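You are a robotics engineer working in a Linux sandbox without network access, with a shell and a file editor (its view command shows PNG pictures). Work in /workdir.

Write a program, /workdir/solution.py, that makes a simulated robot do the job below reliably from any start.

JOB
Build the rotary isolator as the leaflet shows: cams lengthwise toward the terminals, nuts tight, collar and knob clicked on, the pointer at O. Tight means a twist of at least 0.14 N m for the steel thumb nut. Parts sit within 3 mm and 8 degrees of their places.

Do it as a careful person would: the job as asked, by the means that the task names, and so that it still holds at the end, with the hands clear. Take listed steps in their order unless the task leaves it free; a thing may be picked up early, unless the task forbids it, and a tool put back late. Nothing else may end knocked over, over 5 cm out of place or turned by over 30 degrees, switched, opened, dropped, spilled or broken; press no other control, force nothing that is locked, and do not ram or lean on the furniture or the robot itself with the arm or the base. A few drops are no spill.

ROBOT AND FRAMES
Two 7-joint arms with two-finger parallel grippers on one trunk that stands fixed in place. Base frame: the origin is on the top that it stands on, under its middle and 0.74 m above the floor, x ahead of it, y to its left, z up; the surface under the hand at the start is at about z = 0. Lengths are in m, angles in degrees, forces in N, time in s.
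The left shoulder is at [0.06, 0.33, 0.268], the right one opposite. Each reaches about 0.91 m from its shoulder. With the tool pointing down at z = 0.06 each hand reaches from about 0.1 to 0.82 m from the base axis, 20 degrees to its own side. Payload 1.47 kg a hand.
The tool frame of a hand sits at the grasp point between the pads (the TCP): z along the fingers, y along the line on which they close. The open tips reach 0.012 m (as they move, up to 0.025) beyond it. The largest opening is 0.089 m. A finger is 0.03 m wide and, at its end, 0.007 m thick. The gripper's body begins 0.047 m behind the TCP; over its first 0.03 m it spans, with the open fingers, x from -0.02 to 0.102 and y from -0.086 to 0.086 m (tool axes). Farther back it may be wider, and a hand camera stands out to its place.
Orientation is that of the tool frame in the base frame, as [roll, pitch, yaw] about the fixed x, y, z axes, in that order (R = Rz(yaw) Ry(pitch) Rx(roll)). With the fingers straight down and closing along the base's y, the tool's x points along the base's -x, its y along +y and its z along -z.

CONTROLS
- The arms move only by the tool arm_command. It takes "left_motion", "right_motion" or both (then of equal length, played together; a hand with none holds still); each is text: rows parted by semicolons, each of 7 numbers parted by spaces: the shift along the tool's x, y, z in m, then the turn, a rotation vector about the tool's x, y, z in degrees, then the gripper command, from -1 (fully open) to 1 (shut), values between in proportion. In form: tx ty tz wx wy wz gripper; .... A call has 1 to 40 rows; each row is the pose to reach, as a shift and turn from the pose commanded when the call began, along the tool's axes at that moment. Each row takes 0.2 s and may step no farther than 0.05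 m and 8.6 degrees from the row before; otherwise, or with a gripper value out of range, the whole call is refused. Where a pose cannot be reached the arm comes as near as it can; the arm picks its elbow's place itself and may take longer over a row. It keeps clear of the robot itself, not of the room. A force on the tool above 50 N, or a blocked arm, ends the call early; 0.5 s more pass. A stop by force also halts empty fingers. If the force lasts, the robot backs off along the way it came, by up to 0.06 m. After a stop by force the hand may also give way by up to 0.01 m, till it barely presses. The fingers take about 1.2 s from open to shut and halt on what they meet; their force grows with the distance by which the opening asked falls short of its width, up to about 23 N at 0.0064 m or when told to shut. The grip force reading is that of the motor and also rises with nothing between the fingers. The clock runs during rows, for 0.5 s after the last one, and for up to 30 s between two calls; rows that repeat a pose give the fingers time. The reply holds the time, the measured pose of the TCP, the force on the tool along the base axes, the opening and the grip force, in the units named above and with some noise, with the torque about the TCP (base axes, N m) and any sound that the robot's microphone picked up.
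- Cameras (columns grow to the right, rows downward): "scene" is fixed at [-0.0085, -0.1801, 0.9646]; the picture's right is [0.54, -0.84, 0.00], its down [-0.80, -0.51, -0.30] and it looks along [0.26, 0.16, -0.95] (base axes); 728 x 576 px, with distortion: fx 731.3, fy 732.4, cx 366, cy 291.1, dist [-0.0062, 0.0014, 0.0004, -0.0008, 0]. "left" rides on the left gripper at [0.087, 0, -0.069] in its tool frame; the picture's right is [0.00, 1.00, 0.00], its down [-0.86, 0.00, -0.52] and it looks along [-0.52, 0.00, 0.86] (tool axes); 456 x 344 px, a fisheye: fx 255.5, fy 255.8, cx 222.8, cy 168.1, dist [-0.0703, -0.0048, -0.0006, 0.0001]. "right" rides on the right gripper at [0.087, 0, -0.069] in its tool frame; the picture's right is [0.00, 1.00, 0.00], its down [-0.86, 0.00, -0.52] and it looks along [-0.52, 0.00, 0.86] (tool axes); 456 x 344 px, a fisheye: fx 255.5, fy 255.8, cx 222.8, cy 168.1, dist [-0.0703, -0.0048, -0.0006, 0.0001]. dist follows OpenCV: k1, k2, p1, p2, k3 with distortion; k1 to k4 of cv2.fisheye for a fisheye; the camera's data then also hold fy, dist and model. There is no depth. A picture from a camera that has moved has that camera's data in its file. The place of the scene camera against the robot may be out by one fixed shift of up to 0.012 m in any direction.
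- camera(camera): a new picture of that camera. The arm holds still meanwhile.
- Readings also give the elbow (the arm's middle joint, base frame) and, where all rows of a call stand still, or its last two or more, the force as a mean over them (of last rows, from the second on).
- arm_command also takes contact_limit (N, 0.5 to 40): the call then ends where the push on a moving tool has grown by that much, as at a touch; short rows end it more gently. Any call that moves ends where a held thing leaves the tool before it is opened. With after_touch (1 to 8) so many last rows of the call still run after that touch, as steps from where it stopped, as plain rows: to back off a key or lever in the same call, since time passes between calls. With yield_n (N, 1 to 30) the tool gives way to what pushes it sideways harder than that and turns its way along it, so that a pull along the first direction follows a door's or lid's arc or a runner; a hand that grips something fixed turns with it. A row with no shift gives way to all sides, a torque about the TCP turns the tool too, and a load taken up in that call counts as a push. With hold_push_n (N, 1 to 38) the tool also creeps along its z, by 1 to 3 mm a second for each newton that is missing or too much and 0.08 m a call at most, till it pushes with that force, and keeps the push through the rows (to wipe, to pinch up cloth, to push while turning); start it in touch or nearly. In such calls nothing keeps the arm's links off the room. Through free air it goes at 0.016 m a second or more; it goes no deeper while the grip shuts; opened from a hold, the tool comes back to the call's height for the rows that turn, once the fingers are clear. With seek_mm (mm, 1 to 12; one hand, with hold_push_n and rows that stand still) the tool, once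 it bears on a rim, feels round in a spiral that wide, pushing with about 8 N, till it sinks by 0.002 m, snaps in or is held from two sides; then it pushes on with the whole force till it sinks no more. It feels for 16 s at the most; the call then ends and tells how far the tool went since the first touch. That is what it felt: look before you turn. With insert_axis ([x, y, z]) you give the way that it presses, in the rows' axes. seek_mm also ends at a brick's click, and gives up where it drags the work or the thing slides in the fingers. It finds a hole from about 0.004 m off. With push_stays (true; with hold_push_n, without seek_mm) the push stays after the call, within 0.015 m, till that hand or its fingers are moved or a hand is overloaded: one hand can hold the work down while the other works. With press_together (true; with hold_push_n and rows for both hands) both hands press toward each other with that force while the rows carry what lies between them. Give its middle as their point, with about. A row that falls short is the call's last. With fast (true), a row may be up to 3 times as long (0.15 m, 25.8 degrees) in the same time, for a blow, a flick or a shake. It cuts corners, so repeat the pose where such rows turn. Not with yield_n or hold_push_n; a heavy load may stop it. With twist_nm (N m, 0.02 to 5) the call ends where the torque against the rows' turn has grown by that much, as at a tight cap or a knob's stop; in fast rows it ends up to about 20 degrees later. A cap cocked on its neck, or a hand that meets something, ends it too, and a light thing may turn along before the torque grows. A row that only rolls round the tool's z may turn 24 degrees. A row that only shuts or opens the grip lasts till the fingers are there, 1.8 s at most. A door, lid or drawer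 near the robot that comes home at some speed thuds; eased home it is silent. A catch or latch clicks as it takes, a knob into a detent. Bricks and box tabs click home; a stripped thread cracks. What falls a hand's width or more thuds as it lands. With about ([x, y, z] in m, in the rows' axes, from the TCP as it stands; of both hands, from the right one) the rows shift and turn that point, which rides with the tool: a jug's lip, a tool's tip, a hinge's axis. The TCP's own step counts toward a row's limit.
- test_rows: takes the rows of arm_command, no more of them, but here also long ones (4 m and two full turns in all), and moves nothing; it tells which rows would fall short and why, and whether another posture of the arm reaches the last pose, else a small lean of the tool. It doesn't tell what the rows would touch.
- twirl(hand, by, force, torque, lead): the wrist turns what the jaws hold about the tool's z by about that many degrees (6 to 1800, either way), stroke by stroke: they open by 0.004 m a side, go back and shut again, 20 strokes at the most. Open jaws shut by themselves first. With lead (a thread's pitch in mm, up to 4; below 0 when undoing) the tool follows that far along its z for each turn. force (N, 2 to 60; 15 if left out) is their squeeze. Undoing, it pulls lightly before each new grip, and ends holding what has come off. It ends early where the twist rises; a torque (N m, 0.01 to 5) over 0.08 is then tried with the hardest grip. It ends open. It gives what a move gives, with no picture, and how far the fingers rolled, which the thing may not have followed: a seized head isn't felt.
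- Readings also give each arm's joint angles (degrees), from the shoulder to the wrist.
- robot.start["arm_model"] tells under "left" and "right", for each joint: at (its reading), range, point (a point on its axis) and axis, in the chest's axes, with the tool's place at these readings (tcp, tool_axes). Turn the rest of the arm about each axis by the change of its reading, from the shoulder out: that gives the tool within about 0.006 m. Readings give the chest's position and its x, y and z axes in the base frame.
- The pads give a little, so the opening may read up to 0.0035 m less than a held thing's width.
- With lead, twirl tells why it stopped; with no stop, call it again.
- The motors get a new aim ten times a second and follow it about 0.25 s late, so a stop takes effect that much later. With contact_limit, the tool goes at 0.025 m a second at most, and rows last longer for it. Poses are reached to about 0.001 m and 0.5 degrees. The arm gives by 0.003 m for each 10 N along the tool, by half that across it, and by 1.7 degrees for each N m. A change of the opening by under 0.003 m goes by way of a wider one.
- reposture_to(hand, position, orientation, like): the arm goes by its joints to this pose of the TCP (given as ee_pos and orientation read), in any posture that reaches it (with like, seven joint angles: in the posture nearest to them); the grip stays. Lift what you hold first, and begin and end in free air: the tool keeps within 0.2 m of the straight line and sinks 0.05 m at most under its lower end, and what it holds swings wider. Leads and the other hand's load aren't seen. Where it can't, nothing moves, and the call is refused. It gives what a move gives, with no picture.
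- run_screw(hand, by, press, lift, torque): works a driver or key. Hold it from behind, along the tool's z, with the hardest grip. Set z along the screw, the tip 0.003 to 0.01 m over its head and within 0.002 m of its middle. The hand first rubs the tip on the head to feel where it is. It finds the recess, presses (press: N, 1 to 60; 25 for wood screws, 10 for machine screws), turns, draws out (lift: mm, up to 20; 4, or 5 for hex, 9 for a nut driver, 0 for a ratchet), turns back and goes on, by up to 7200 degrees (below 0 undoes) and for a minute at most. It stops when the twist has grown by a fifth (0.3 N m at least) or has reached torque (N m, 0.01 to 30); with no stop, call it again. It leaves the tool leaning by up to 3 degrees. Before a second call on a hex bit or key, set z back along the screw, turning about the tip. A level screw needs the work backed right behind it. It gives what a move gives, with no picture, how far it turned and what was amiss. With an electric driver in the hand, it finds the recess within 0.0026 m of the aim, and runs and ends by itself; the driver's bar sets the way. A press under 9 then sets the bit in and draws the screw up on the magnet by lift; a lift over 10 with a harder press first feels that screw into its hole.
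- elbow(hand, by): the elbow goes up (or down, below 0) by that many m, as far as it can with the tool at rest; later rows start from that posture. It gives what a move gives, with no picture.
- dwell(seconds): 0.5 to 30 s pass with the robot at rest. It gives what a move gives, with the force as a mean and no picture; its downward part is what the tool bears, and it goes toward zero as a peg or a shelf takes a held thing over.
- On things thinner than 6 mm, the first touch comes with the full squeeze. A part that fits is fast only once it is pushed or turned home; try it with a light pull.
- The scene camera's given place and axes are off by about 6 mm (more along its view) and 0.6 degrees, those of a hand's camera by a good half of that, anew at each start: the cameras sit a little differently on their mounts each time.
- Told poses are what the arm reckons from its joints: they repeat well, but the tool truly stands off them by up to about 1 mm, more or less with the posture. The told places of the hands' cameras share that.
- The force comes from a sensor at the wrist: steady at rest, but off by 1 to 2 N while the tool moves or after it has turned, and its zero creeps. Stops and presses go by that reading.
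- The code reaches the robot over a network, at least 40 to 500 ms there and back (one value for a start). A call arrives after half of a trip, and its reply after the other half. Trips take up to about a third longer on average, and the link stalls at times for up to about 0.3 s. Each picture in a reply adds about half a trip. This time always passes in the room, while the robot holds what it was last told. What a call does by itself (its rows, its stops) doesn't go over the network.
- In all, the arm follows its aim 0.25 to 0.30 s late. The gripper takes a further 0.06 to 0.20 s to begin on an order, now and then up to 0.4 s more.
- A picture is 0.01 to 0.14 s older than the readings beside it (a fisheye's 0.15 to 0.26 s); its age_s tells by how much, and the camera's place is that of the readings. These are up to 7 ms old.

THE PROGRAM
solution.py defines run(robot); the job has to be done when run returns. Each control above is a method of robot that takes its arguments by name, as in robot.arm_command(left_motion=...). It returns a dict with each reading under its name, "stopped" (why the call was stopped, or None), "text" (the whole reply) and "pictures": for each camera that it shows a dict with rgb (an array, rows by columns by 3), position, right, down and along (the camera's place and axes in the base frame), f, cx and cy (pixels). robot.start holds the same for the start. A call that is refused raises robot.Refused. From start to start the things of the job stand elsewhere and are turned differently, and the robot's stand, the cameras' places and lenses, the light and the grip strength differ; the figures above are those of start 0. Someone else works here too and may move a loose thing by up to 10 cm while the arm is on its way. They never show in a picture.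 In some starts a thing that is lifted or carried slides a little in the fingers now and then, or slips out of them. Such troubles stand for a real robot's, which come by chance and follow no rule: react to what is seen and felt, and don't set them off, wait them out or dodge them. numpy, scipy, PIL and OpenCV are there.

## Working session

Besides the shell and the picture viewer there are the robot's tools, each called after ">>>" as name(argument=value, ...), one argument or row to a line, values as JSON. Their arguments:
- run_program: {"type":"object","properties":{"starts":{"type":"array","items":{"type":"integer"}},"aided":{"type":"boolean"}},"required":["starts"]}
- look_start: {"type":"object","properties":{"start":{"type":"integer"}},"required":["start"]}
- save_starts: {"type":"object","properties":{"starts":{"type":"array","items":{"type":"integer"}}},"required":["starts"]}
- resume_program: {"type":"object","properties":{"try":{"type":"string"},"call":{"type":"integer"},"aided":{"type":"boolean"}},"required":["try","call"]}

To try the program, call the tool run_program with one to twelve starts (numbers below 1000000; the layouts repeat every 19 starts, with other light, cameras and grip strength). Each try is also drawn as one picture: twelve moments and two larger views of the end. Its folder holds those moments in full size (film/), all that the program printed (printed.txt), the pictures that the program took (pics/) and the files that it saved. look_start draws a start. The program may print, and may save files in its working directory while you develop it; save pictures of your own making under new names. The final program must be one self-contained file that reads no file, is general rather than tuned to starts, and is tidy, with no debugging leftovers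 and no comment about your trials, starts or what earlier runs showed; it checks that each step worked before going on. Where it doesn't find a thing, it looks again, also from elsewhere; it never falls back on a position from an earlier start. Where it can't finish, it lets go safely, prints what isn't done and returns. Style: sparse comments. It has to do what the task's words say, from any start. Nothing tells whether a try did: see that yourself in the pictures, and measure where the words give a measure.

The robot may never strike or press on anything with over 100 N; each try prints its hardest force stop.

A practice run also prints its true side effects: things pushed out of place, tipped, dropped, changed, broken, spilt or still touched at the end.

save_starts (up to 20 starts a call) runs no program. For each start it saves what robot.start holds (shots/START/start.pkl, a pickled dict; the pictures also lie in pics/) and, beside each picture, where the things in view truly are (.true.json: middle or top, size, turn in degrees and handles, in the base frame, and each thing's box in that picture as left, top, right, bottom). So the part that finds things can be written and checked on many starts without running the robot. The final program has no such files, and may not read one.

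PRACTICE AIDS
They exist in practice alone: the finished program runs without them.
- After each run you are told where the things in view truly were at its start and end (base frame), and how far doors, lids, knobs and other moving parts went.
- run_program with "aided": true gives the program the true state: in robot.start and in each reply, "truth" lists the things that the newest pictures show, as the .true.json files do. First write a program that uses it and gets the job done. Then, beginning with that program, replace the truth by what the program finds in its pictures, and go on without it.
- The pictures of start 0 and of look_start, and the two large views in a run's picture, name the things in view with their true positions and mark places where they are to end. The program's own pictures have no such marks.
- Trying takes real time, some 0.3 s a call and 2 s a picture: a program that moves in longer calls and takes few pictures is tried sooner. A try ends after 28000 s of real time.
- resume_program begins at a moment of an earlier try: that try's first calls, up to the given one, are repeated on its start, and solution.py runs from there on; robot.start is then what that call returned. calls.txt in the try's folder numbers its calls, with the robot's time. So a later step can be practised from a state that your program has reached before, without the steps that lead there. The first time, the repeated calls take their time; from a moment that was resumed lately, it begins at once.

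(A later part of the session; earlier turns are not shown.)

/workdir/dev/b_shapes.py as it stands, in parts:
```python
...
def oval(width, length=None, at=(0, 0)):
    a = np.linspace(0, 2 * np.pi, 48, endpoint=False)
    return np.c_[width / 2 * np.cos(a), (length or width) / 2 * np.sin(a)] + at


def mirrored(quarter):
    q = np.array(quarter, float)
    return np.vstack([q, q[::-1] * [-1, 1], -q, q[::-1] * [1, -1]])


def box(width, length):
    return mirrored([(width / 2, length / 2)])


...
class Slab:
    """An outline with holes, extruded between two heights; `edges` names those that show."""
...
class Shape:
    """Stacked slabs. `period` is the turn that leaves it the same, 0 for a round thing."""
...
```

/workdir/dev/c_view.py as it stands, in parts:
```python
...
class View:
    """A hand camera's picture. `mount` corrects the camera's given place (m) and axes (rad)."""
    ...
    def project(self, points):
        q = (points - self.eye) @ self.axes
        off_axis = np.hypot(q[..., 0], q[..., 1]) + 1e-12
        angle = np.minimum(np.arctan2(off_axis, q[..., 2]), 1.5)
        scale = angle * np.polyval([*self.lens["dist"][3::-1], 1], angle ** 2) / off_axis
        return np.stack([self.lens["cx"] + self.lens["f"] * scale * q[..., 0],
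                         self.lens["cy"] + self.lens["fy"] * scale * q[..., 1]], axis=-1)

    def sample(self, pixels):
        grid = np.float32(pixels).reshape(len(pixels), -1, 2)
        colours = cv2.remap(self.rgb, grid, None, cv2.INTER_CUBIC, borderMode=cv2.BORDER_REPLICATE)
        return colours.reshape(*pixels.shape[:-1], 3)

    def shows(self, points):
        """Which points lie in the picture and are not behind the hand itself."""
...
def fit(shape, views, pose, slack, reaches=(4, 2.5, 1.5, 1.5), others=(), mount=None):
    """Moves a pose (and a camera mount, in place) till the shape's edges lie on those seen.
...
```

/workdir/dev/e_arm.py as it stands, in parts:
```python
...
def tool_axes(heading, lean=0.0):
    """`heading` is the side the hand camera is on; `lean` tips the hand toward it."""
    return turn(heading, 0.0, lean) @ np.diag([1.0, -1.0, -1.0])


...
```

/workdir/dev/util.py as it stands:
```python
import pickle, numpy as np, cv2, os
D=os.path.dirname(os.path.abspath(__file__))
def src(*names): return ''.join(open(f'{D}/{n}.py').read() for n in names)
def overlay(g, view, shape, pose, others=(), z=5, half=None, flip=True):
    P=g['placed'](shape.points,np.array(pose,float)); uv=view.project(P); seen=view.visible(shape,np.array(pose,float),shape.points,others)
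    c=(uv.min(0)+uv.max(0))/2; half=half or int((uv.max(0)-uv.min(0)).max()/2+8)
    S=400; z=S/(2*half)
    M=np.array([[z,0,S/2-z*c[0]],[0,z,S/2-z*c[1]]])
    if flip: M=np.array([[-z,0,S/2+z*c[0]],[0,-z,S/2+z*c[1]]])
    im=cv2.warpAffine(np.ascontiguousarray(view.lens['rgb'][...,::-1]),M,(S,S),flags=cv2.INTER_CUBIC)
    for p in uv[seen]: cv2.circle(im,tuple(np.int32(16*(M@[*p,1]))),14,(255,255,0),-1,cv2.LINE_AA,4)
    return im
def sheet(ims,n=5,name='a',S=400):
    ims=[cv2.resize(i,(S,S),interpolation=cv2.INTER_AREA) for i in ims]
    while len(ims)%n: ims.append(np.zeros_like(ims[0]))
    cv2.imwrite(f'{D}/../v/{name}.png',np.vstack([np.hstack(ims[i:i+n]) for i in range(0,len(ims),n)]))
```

View /workdir/v/a.png

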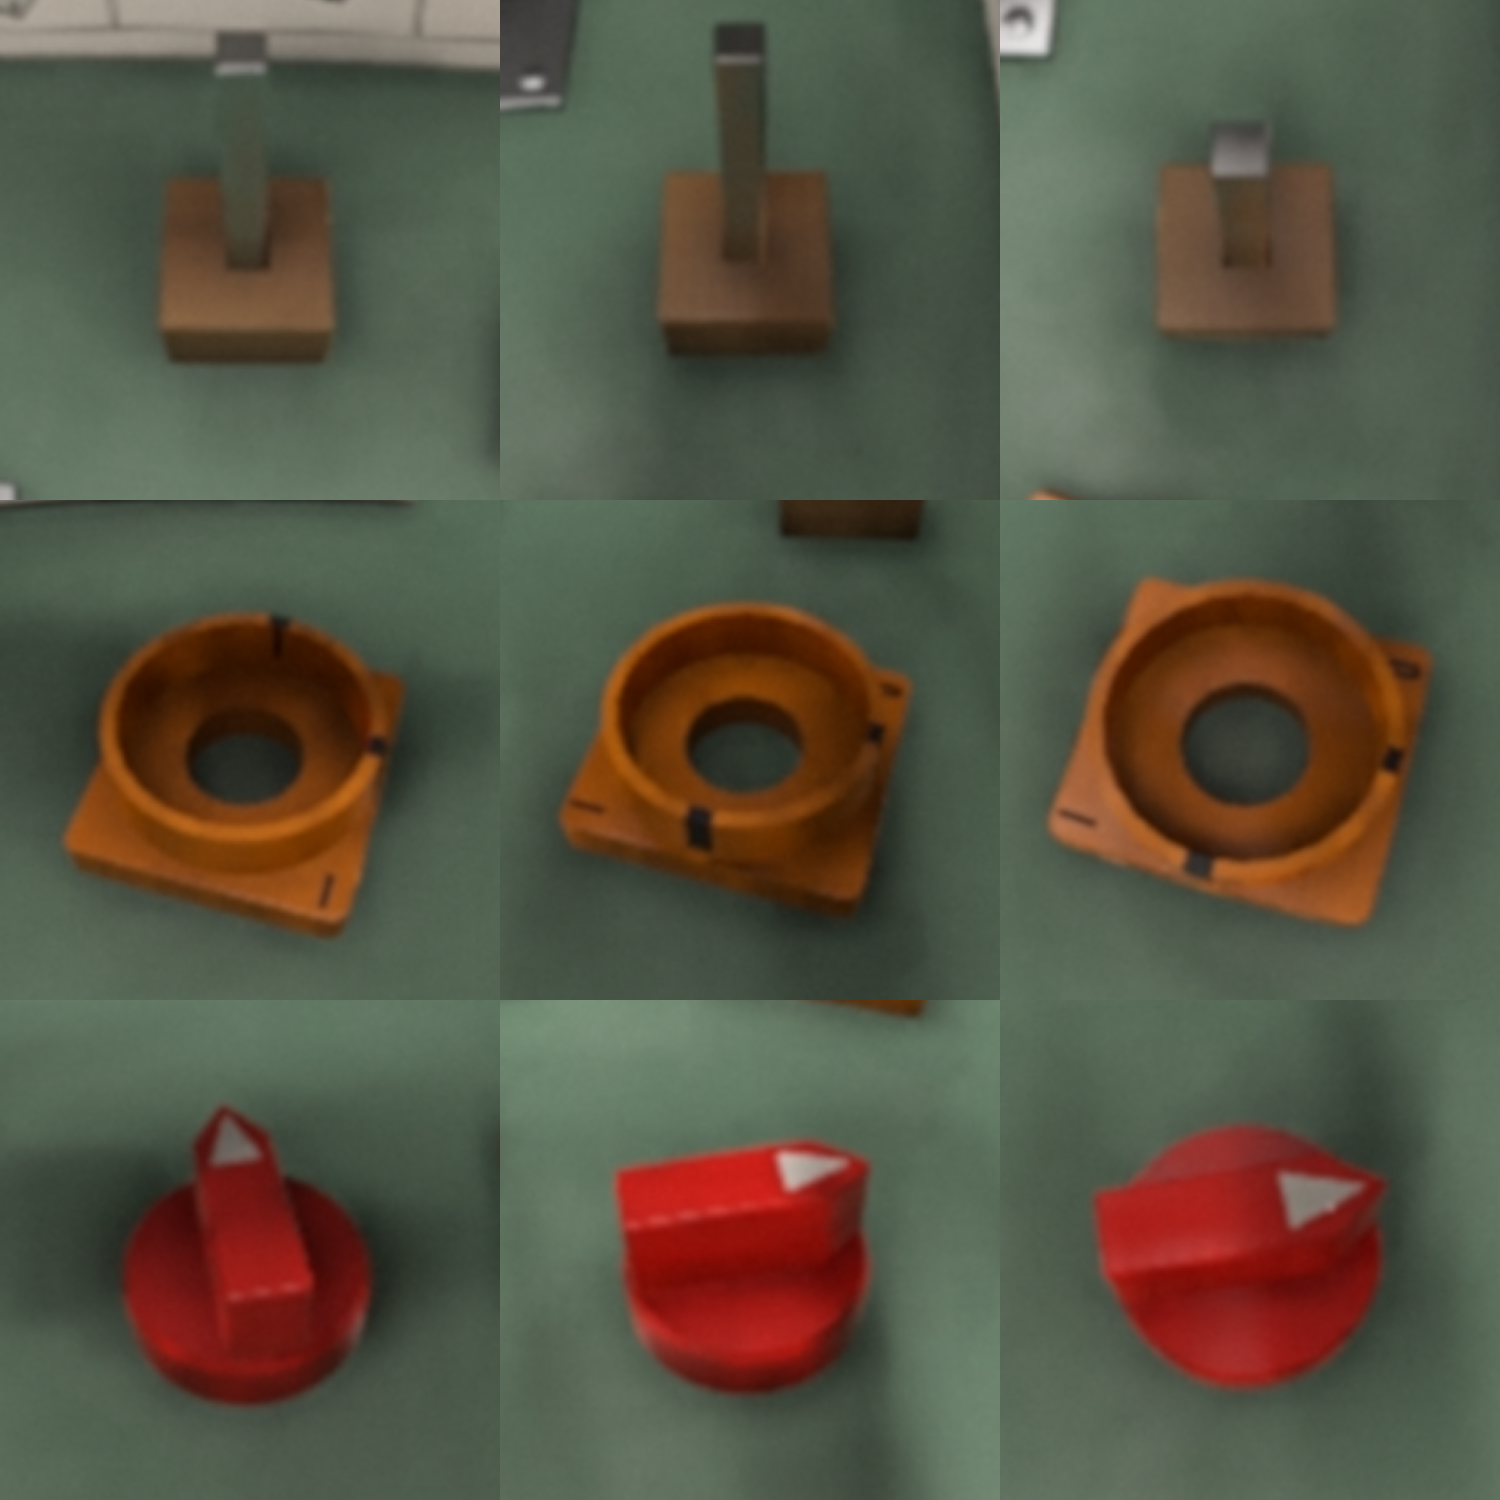

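View /workdir/v/b.png

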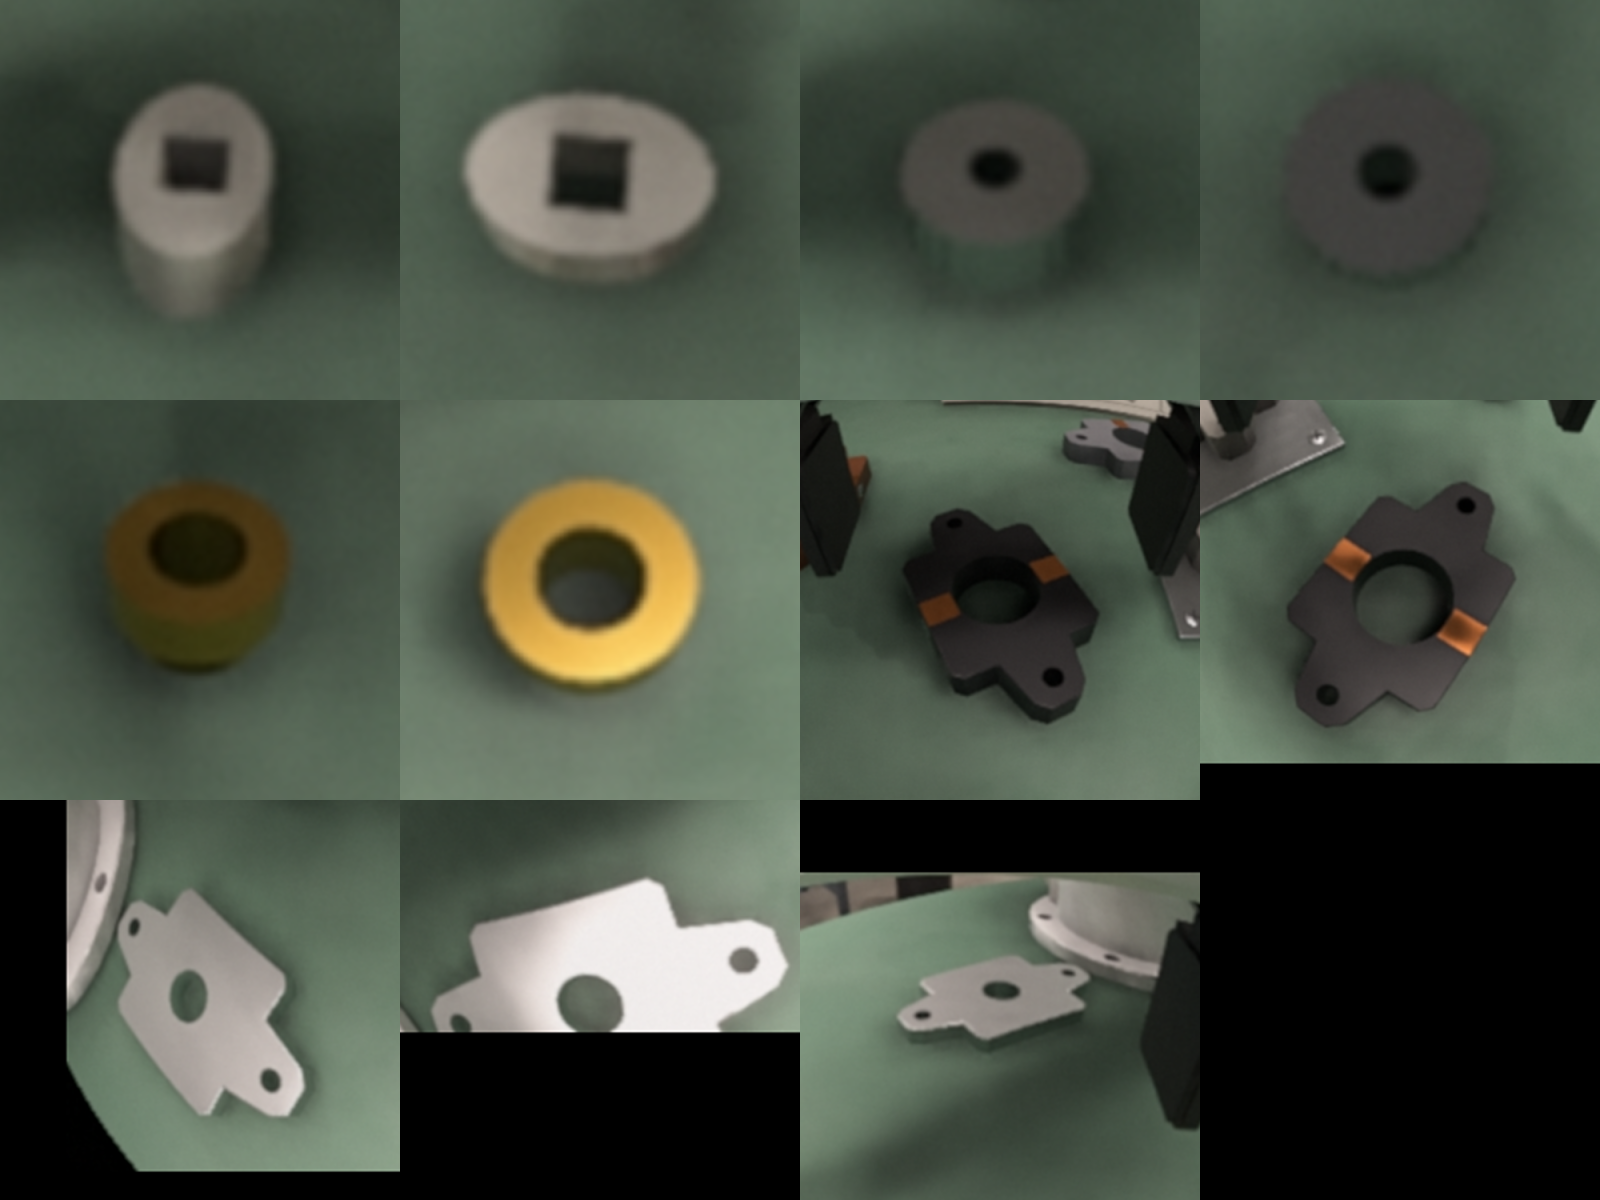

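```bash
cd /workdir/dev; cat > m6.py <<'EOF'
from util import *
import sys
exec(src('a_head','b_shapes','c_view'))
np.set_printoptions(suppress=True,precision=2,linewidth=200)
L=pickle.load(open('../runs/012_start19/log.pkl','rb')); M=pickle.load(open('m012.pkl','rb'))
def views(tag): return [View(l['pic'],l['at'],l['axes'],l['gap'],M[l['arm']]) for l in L if l['tag']==tag]
def cross(a=47,b=4.5,c=43.5,d=9.3,e=27,f=13.3,g=24): return mirrored([(a,b),(c,d),(e,f),(e,g),(g,e)])
P={
'stand':([.415,-.095,0,-90,0,0],lambda w,h:Shape([Slab(box(w,w),0,h),Slab(box(8,8),h,88,edges='')],90),dict(w=40,h=20)),
'spindle':([.415,-.095,0,-90,0,0],lambda w,t:Shape([Slab(box(40,40),0,20),Slab(box(w,w),20,t,edges='top')],90),dict(w=8,t=88)),
'collar':([.389,-.184,0,-107,0,0],lambda w,l,t,od,id,h,top:Shape([Slab(oval(od),t,top,[oval(id)],edges='top'),Slab(mirrored([(w/2,l/2-1.5),(w/2-1.5,l/2)]),0,t,[oval(h)])],360),dict(w=48,l=52,t=7,od=46,id=40,h=22,top=21)),
'knob':([.365,-.298,0,-79,0,0],lambda d,t,w,back,sh,tip,top:Shape([Slab([(w/2,-back),(w/2,sh),(0,tip),(-w/2,sh),(-w/2,-back)],t,top,edges='top'),Slab(oval(d),0,t)],360),dict(d=38,t=12,w=11,back=18,sh=11,tip=19,top=31)),
'cam':([.293,-.262,0,85,0,0],lambda w,l,h,top:Shape([Slab(oval(w,l),0,top,[box(h,h)])],180),dict(w=18,l=27,h=8.6,top=14)),
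'nut':([.242,-.085,0,0,0,0],lambda d,h,top:Shape([Slab(oval(d),0,top,[oval(h)],edges='top')],0),dict(d=22,h=6,top=14)),
'bush':([.202,.083,0,0,0,0],lambda d,h,top:Shape([Slab(oval(d),0,top,[oval(h)],edges='top')],0),dict(d=22,h=12,top=15)),
'black':([.297,.155,0,25,0,0],lambda a,b,c,d,e,f,g,bore,h,top:Shape([Slab(cross(a,b,c,d,e,f,g),0,top,[oval(bore),oval(h,at=(38,0)),oval(h,at=(-38,0))])],180),dict(a=47,b=4.5,c=43.5,d=9.3,e=27,f=13.3,g=24,bore=30.5,h=6.6,top=14)),
'plate':([.089,.215,0,91,0,0],lambda a,b,c,d,e,f,g,bore,h,top:Shape([Slab(cross(a,b,c,d,e,f,g),0,top,[oval(bore),oval(h,at=(38,0)),oval(h,at=(-38,0))],edges='top')],180),dict(a=47,b=4.5,c=43.5,d=9.3,e=27,f=13.3,g=24,bore=16,h=6.6,top=8)),
}
ims=[]
for n in sys.argv[1:]:
    p0,mk,k=P[n]; V=views('spindle' if n=='stand' else n)
    p,s=fit(mk(**k),V,p0,[.005,.005,0,3,0,0],(6,4,2.5,1.5))
    for step in (2,1,.5,.25):
      for rep in range(2):
        for key in k:
            for d in (step,-step):
                while True:
                    k2={**k,key:k[key]+d}; q,s2=fit(mk(**k2),V,p,[.003,.003,0,2,0,0],(2,1.5))
                    if s2>s+0.001: k,p,s=k2,q,s2
                    else: break
    print(n,k,round(s,2),(p-p0)[:3]*1000,(p-p0)[3])
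    for v in V:
        q,sc=fit(mk(**k),[v],p,[.005,.005,0,3,0,0],(2,1.5,1.5)); print('   ',(q[:3]-p[:3])*1000,round(q[3]-p[3],2),round(sc,2))
    ims+=[overlay(globals(),v,mk(**k),p) for v in V]
sheet(ims,6,'a' if 'collar' in sys.argv else 'b',300)
EOF
(python3 m6.py stand spindle collar knob > /tmp/o1 &  python3 m6.py cam nut bush black plate > /tmp/o2; wait); cat /tmp/o1 /tmp/o2
```

```text
stand {'w': 36, 'h': 21.5} 0.88 [-1.09  0.81  0.  ] 0.34718398650325355
    [ 0.02 -0.05  0.  ] -0.03 0.88
    [-0.04  0.04  0.  ] -0.23 0.93
    [ 0.   -0.01  0.  ] 0.25 0.84
spindle {'w': 11, 't': 91.5} 0.32 [ 0.95 -0.96  0.  ] 1.3139397341121537
    [ 0.46 -0.13  0.  ] -1.07 0.43
    [-0.29  0.71  0.  ] -1.43 0.37
    [-0.03 -0.05  0.  ] -0.14 0.34
collar {'w': 49.0, 'l': 56.25, 't': 10.0, 'od': 47, 'id': 47, 'h': 19.5, 'top': 22.75} 0.47 [-1.42 -0.44  0.  ] 0.6480657060025834
    [-0.11 -0.05  0.  ] 0.22 0.49
    [-0.03  0.04  0.  ] -0.81 0.48
    [0.17 0.12 0.  ] 0.03 0.46
knob {'d': 43, 't': 12, 'w': 13.75, 'back': 19.5, 'sh': 10.5, 'tip': 21, 'top': 31.25} 0.63 [-1.04  0.89  0.  ] 0.19039840443339529
    [-0.11 -0.05  0.  ] -0.03 0.73
    [0.04 0.19 0.  ] 0.41 0.56
    [ 0.08 -0.01  0.  ] 0.48 0.6
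cam {'w': 18.75, 'l': 26.75, 'h': 7.6, 'top': 15.75} 0.89 [-1.11  0.64  0.  ] 0.47216113895115086
    [-0.19 -0.    0.  ] 0.13 0.86
    [0.02 0.05 0.  ] -0.02 0.96
    [ 0.08 -0.04  0.  ] -0.29 0.91
nut {'d': 22.25, 'h': 5.25, 'top': 15.25} 0.63 [-1.46  0.58  0.  ] 0.0
    [ 0.04 -0.01  0.  ] 0.0 0.81
    [-0.02 -0.08  0.  ] 0.0 0.75
    [0.14 0.12 0.  ] 0.0 0.34
bush {'d': 22.25, 'h': 11.25, 'top': 15.75} 0.83 [-0.18  1.11  0.  ] 0.0
    [-0.08 -0.08  0.  ] 0.0 0.76
    [ 0.17 -0.08  0.  ] 0.0 0.9
    [-0.05  0.12  0.  ] 0.0 0.92
black {'a': 47, 'b': 5.0, 'c': 42.5, 'd': 9.3, 'e': 27, 'f': 12.8, 'g': 23.75, 'bore': 30.75, 'h': 6.1, 'top': 14.5} 0.64 [-0.2   1.21  0.  ] 0.2798228468799877
    [-0.1   0.13  0.  ] 0.05 0.75
    [ 0.35 -0.56  0.  ] -0.22 0.78
    [-0.01 -0.02  0.  ] 0.03 0.77
plate {'a': 47.75, 'b': 5.0, 'c': 43.0, 'd': 9.3, 'e': 27.25, 'f': 13.3, 'g': 24.0, 'bore': 16.25, 'h': 6.1, 'top': 8} 0.8 [-1.15  1.72  0.  ] -0.20973319244218658
    [-0.21  0.02  0.  ] 0.06 0.9
    [0.12 0.24 0.  ] 0.02 0.83
    [ 0.08 -0.77  0.  ] -0.07 0.87
```

View /workdir/v/a.png

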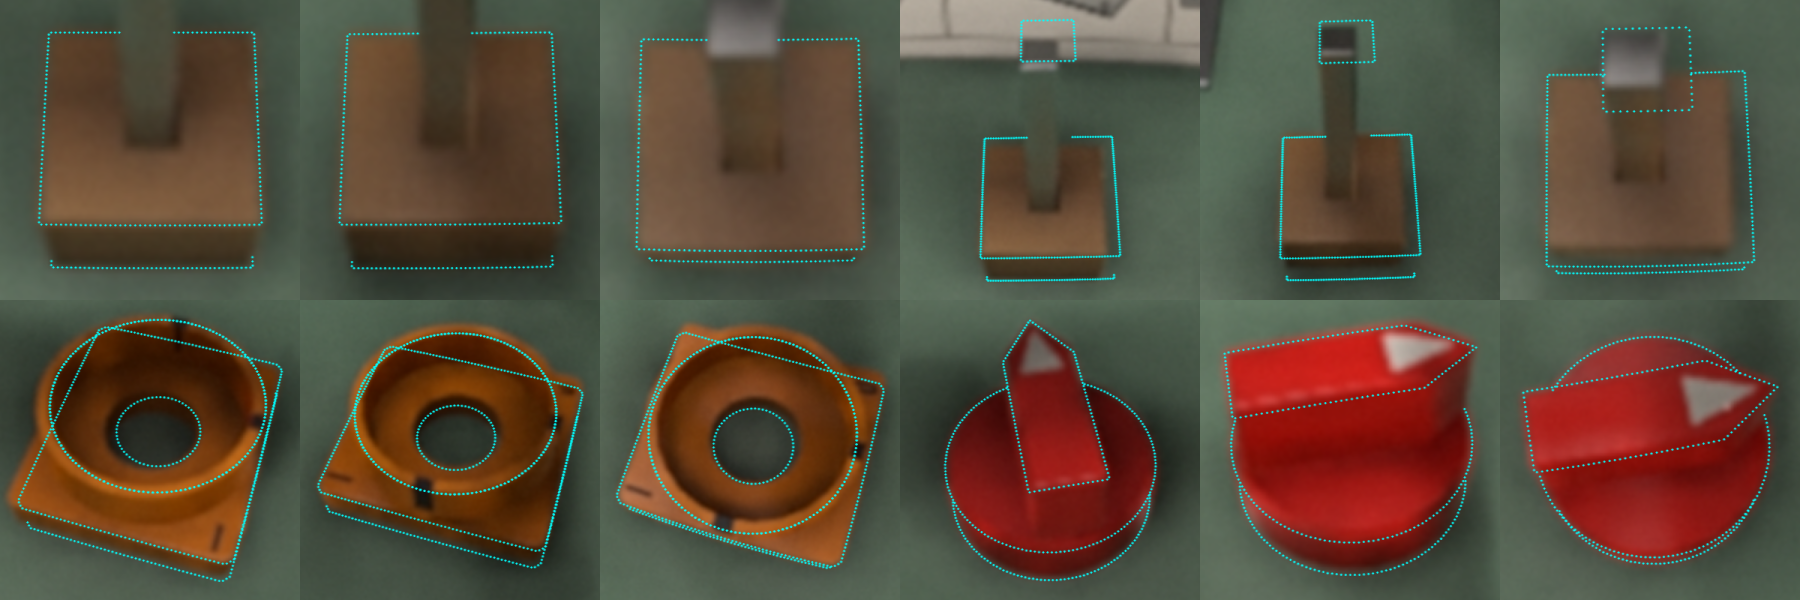

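```bash
cd /workdir/dev; sed -i "s/dict(w=48,l=52,t=7,od=46,id=40,h=22,top=21)/dict(w=52,l=56,t=7,od=51,id=45,h=22.5,top=22)/; s/Slab(box(40,40),0,20)/Slab(box(36,36),0,21.5)/" m6.py; python3 m6.py spindle collar
cat > m7.py <<'EOF'
from util import *
exec(src('a_head','b_shapes','c_view'))
np.set_printoptions(suppress=True,precision=2,linewidth=200)
L=pickle.load(open('../runs/012_start19/log.pkl','rb'))
def base(w=130,l=84,t=3,hub=22,a=47,b=5,c=43,d=9.3,e=27,f=13,g=24,top=20):
    out=mirrored([(a,b),(c,d),(e,f),(e,g),(g,e)])
    return Shape([Slab(box(w,l),0,t,edges='top'),Slab(out,t,top,[oval(hub)]),Slab(oval(8,at=(38,0)),20,79,edges=''),Slab(oval(8,at=(-38,0)),20,79,edges='')],180)
def ev(**k):
    S=base(**k); r=[]; ims=[]
    for arm in ('right','left'):
        m=M[arm].copy(); V=[View(l['pic'],l['at'],l['axes'],l['gap'],m) for l in L if l['arm']==arm and l['tag']=='base']
        p,s=fit(S,V,[.324,.021,0,-90,0,0],[.01,.01,0,3,0,0],(3,2,1.5,1.5),mount=m); r.append((s,p,m,V))
    return (r[0][0]+r[1][0])/2,r,S
M=pickle.load(open('m012.pkl','rb'))
k=dict(w=130,l=84,t=3,hub=21,a=47,b=5,c=43,d=9.3,e=27,f=13,g=24,top=20)
s,r,S=ev(**k)
for step in (.5,):
  for rep in range(2):
    for key in ('w','l','t','hub','e','a','f','top'):
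        for d in (step,-step):
            while True:
                k2={**k,key:k[key]+d}; s2,r2,S2=ev(**k2)
                if s2>s+0.001: k,s,r,S=k2,s2,r2,S2
                else: break
print(k,s); 
for x in r: print(x[1][:3]*1000,x[1][3],x[2]*1000)
sheet([overlay(globals(),v,S,r[0][1]) for v in r[0][3]],3,'b',500)
EOF
python3 m7.py
```

```text
spindle {'w': 7.75, 't': 89.25} 0.85 [-1.08  0.81  0.  ] 0.35669255840542746
    [ 0.   -0.04  0.  ] -0.05 0.86
    [-0.01  0.01  0.  ] -0.21 0.92
    [-0.    0.01  0.  ] 0.23 0.76
collar {'w': 52, 'l': 56, 't': 10.25, 'od': 50.25, 'id': 44.25, 'h': 21.75, 'top': 22.75} 0.73 [-1.08  1.18  0.  ] 1.0803231973028176
    [-0.18 -0.09  0.  ] -0.26 0.8
    [-0.08  0.18  0.  ] -0.14 0.84
    [ 0.3  -0.04  0.  ] -0.46 0.75
{'w': 129.0, 'l': 83.5, 't': 3.5, 'hub': 21, 'a': 47, 'b': 5, 'c': 43, 'd': 9.3, 'e': 27, 'f': 13, 'g': 24, 'top': 20} 0.7535552240707122
[323.75  20.75   0.  ] -89.97500881701548 [-2.37  1.39 -0.68  2.17 -1.16  8.01]
[324.6   21.24   0.  ] -90.02579187132244 [2.66 1.37 0.38 6.79 0.14 2.47]
```

View /workdir/v/a.png

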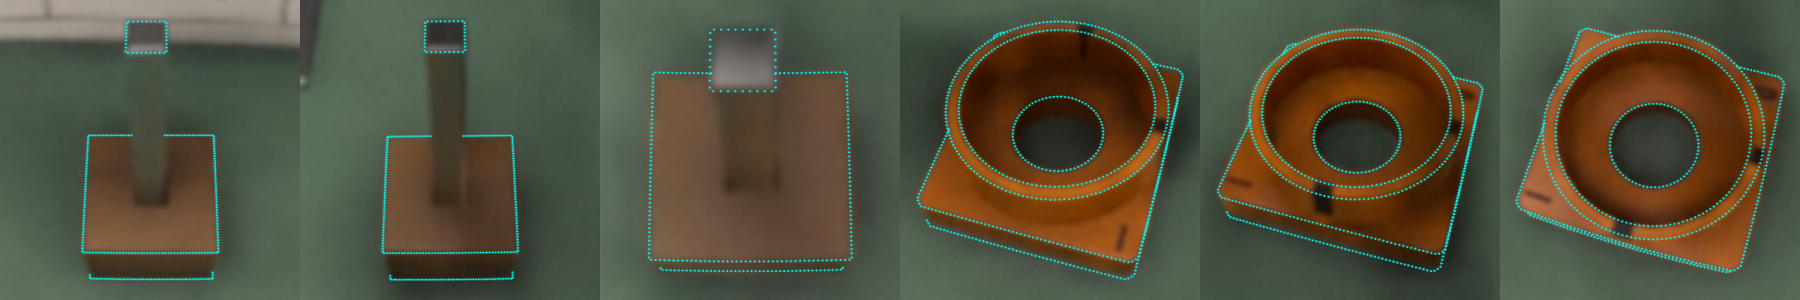

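View /workdir/v/b.png

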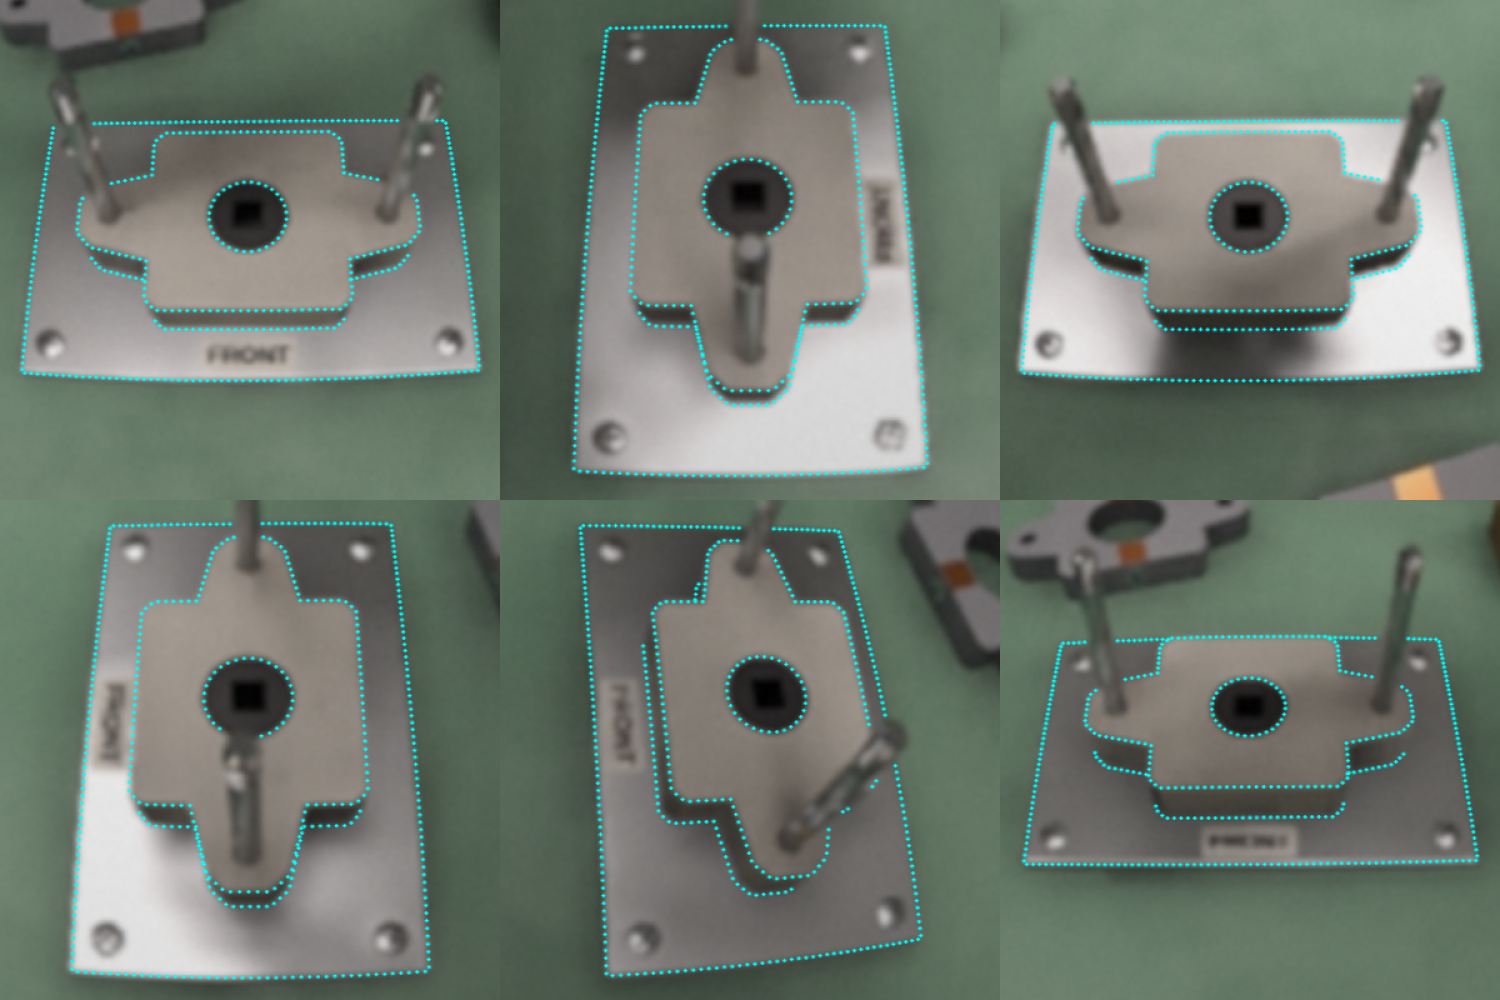

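```bash
cd /workdir/dev; cat >> m7.py <<'EOF'
pickle.dump({'right':r[0][2],'left':r[1][2]},open('m012.pkl','wb'))
EOF
python3 m7.py; sed -i "s/dict(w=52,l=56,t=7,od=51,id=45,h=22.5,top=22)/dict(w=52,l=56,t=9,od=50,id=44,h=22,top=21)/; s/dict(d=38,t=12,w=11,back=18,sh=11,tip=19,top=31)/dict(d=43,t=11,w=14,back=19.5,sh=10.5,tip=21,top=31)/; s/dict(w=40,h=20)/dict(w=36,h=20)/" m6.py
(python3 m6.py stand spindle collar knob > /tmp/o1 &  python3 m6.py cam nut bush black plate > /tmp/o2; wait); cat /tmp/o1 /tmp/o2 | grep -v '^  '
```

```text
{'w': 129.0, 'l': 83.5, 't': 3.5, 'hub': 21, 'a': 47, 'b': 5, 'c': 43, 'd': 9.3, 'e': 27, 'f': 13, 'g': 24, 'top': 20} 0.7535552240707122
[323.75  20.75   0.  ] -89.97500881701548 [-2.37  1.39 -0.68  2.17 -1.16  8.01]
[324.6   21.24   0.  ] -90.02579187132244 [2.66 1.37 0.38 6.79 0.14 2.47]
stand {'w': 35.75, 'h': 22} 0.84 [-1.24  0.84  0.  ] -0.22788962915139166
spindle {'w': 7, 't': 88} 0.75 [-1.08  1.01  0.  ] -0.2699247591983891
collar {'w': 51.75, 'l': 55.75, 't': 10, 'od': 50, 'id': 44, 'h': 21.75, 'top': 22.25} 0.72 [-1.04  1.17  0.  ] 0.3550654778313884
knob {'d': 43, 't': 11.75, 'w': 12.5, 'back': 19.5, 'sh': 10.75, 'tip': 21, 'top': 31.25} 0.65 [-1.32  0.85  0.  ] -1.8587519928634606
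cam {'w': 18.5, 'l': 27, 'h': 7.6, 'top': 15.25} 0.82 [-1.13  0.68  0.  ] -0.35944638496582115
nut {'d': 22.25, 'h': 5.25, 'top': 14.75} 0.58 [-1.33  0.46  0.  ] 0.0
bush {'d': 22, 'h': 11.25, 'top': 15.5} 0.78 [0.06 1.12 0.  ] 0.0
black {'a': 46.5, 'b': 4.75, 'c': 42.5, 'd': 9.3, 'e': 27, 'f': 12.8, 'g': 23.75, 'bore': 30.75, 'h': 5.85, 'top': 14.25} 0.62 [-0.21  0.9   0.  ] 0.0204492156308973
plate {'a': 47, 'b': 5.5, 'c': 42.5, 'd': 9.3, 'e': 27, 'f': 13.05, 'g': 24, 'bore': 16.25, 'h': 5.85, 'top': 8} 0.85 [-0.31  1.62  0.  ] -0.3706972835484237
```

```bash
cd /workdir; python3 - <<'EOF'
import json,glob,numpy as np
def wrap(a,p=360): return (a+p/2)%p-p/2
for s in range(19):
    T={}
    for f in glob.glob(f'shots/{s}/**/*.true.json',recursive=True):
        d=json.load(open(f)); d=d if isinstance(d,list) else d.get('things',d)
        for t in d: T[(t['name'],tuple(t['centre']))]=t
    out=[]; n=0
    parts=[t for t in T.values() if any(k in t['name'] for k in ('wafer','cam','plate','bush','nut','collar','knob'))]
    for t in parts:
        c=np.array(t['centre'][:2]); sh=np.array([.06,.33*np.sign(c[1])]); v=c-sh; r=np.hypot(*v); az=np.degrees(np.arctan2(v[1],v[0]))
        face={'wafer':0,'plate':0,'collar':0,'cam':90,'knob':90}.get(t['name'].split()[-1])
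        if r<0.205 or np.hypot(*c)<0.14: out.append('%s r%.0f p%.0f rel%s'%(t['name'].split()[-1],r*1000,np.hypot(*c)*1000,'-' if face is None else int(wrap(t['yaw']+face-az,180))))
    P=np.array([t['centre'][:2] for t in parts]); D=np.linalg.norm(P[:,None]-P[None],axis=2)+np.eye(len(P))
    print(s,len(parts),'mind %.0f'%(D.min()*1000),'; '.join(out))
print(sorted({k[0] for k in T}))
EOF
python3 - <<'EOF'
import pickle,numpy as np
np.set_printoptions(suppress=True,precision=3,linewidth=200)
L=pickle.load(open('/workdir/runs/009_start19/log.pkl','rb'))
for l in L[3:]: print(l[0],l[1],l[4][0],np.degrees(np.arctan2(l[4][1][1,0],l[4][1][0,0])).round(),l[4][1][:,2])
EOF
```

```text
0 12 mind 58 plate r119 p233 rel-13
1 12 mind 47 wafer r144 p373 rel59; cam r104 p251 rel-50; bush r172 p210 rel-
2 12 mind 81 wafer r150 p305 rel27; bush r301 p104 rel-
3 12 mind 84 cam r255 p105 rel-63; bush r131 p236 rel-
4 12 mind 52 wafer r202 p223 rel-86; cam r157 p225 rel-87; nut r114 p272 rel-
5 12 mind 62 cam r134 p335 rel-76; wafer r173 p238 rel-50; cam r160 p258 rel80; cam r122 p387 rel33
6 12 mind 60 cam r200 p228 rel11; wafer r123 p237 rel-52; cam r242 p122 rel51; cam r168 p414 rel80; nut r195 p291 rel-; nut r157 p340 rel-
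7 12 mind 76 wafer r198 p320 rel5; cam r105 p272 rel-44
8 12 mind 62 cam r183 p365 rel26
9 12 mind 89 wafer r132 p212 rel26; cam r292 p110 rel42; cam r164 p199 rel-33; nut r197 p322 rel-
10 12 mind 83 cam r179 p228 rel25; cam r194 p357 rel-74; nut r168 p422 rel-
11 12 mind 57 wafer r130 p247 rel-10; cam r158 p253 rel38
12 12 mind 66 cam r298 p138 rel65; wafer r146 p293 rel-31; cam r199 p365 rel-68
13 12 mind 68 wafer r118 p219 rel59; cam r320 p133 rel18; cam r182 p319 rel-75
14 12 mind 63 wafer r204 p216 rel5
15 12 mind 91 wafer r200 p162 rel-63; cam r266 p114 rel-80; cam r180 p197 rel-2; nut r159 p288 rel-
16 12 mind 64 cam r316 p119 rel-28; wafer r142 p328 rel27
17 12 mind 61 wafer r142 p250 rel-72; cam r173 p315 rel22
18 12 mind 68 wafer r200 p413 rel49; bush r147 p282 rel-
['black contact wafer', 'brass bush', 'brown contact wafer', 'detent hub', 'grey contact wafer', 'leaflet', 'orange collar', 'red lead', 'red pointer knob', 'square spindle', 'steel thumb nut', 'top plate', 'white cam']
survey right [ 0.36  -0.301  0.22 ] 160.0 [-0.168  0.056 -0.984]
survey right [ 0.341 -0.041  0.22 ] -180.0 [-0.17   0.003 -0.985]
survey right [ 0.191 -0.131  0.2  ] 120.0 [-0.085  0.151 -0.985]
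survey left [0.361 0.3   0.22 ] -160.0 [-0.169 -0.052 -0.984]
survey left [0.341 0.041 0.22 ] -180.0 [-0.175 -0.    -0.985]
survey left [0.191 0.13  0.2  ] -120.0 [-0.086 -0.151 -0.985]
```

```bash
cd /workdir/dev; cat > d_parts.py <<'EOF'
# ---------------------------------------------------------------- the kit

STUD_SPAN = 38
CROSS = mirrored([(46.8, 5), (42.7, 9.3), (27, 13), (27, 24), (24, 27)])
STUD_HOLES = [oval(6, at=(x, 0)) for x in (-STUD_SPAN, STUD_SPAN)]
STUDS = [Slab(oval(8, at=(x, 0)), 20, 79, edges="") for x in (-STUD_SPAN, STUD_SPAN)]

BASE = Shape([Slab(CROSS, 3.5, 20, [oval(21)]), Slab(box(129, 83.5), 0, 3.5, edges="top"), *STUDS], 180)
STAND = Shape([Slab(box(36, 36), 0, 21.5), Slab(box(7.7, 7.7), 21.5, 88, edges="top")], 90)
CAM = Shape([Slab(oval(18.5, 27), 0, 14.3, [box(7.7, 7.7)])], 180)
WAFER = Shape([Slab(CROSS, 0, 14, [oval(30.7), *STUD_HOLES])], 180)
PLATE = Shape([Slab(CROSS, 0, 8, [oval(16.2), *STUD_HOLES], edges="top")], 180)
BUSH = Shape([Slab(oval(22), 8, 15, [oval(11.3)], edges="top"), Slab(oval(16), 0, 8, edges="")], 0)
NUT = Shape([Slab(oval(22.2), 0, 14, [oval(5.3)], edges="top")], 0)
COLLAR = Shape([Slab(oval(50), 9.3, 21.3, [oval(44)], edges="top"),
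                Slab(mirrored([(26, 26.5), (24.5, 28)]), 0, 9.3, [oval(21.8)])], 360)
KNOB = Shape([Slab(oval(43), 0, 11.3),
              Slab([(6.6, -19.5), (6.6, 10.6), (0, 21), (-6.6, 10.6), (-6.6, -19.5)], 11.3, 30.8, edges="top")], 360)


EOF
cat > t1.py <<'EOF'
from util import *
import sys,time
exec(src('a_head','b_shapes','c_view','d_parts'))
ims=[]
for st,i in ((19,3),(20,5),(21,6),(22,8),(23,4),(24,7)):
    L=pickle.load(open(f'../runs/009_start{st}/log.pkl','rb')); l=L[i]
    v=View(l[2],*l[4],0.089,np.zeros(6))
    c=v.eye-0.06*v.tool_axes[:,0]
    a=np.arange(-.27,.27,.0015)
    G=np.stack(np.broadcast_arrays(c[0]-a[:,None],c[1]-a[None],0.013),-1)
    im=v.sample(v.project(G)); ok=v.shows(G)
    lg=np.log(np.maximum(im,0)+8); g=lg[...,1]-(lg[...,0]+lg[...,2])/2
    g0=np.percentile(g[ok],75); print(st,g0,np.median(im[ok&(g>g0)],axis=0))
    ims.append(np.uint8(np.clip(im*ok[...,None],0,255))[...,::-1]); ims.append(cv2.cvtColor(np.uint8(np.clip((g-g0+.35)/.45,0,1)*255*ok),cv2.COLOR_GRAY2BGR))
sheet(ims,4,'a',430)
EOF
python3 t1.py
```

```text
19 0.17433596 [ 92.93326  113.401985  92.966644]
20 0.19149065 [117.78476 146.31479 119.11122]
21 0.20754206 [110.16785 135.40083 105.74884]
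22 0.19389558 [110.261604 142.80894  121.31468 ]
23 0.20236337 [128.1716  156.8377  125.36948]
24 0.18168783 [108.67803 137.746   116.45154]
```

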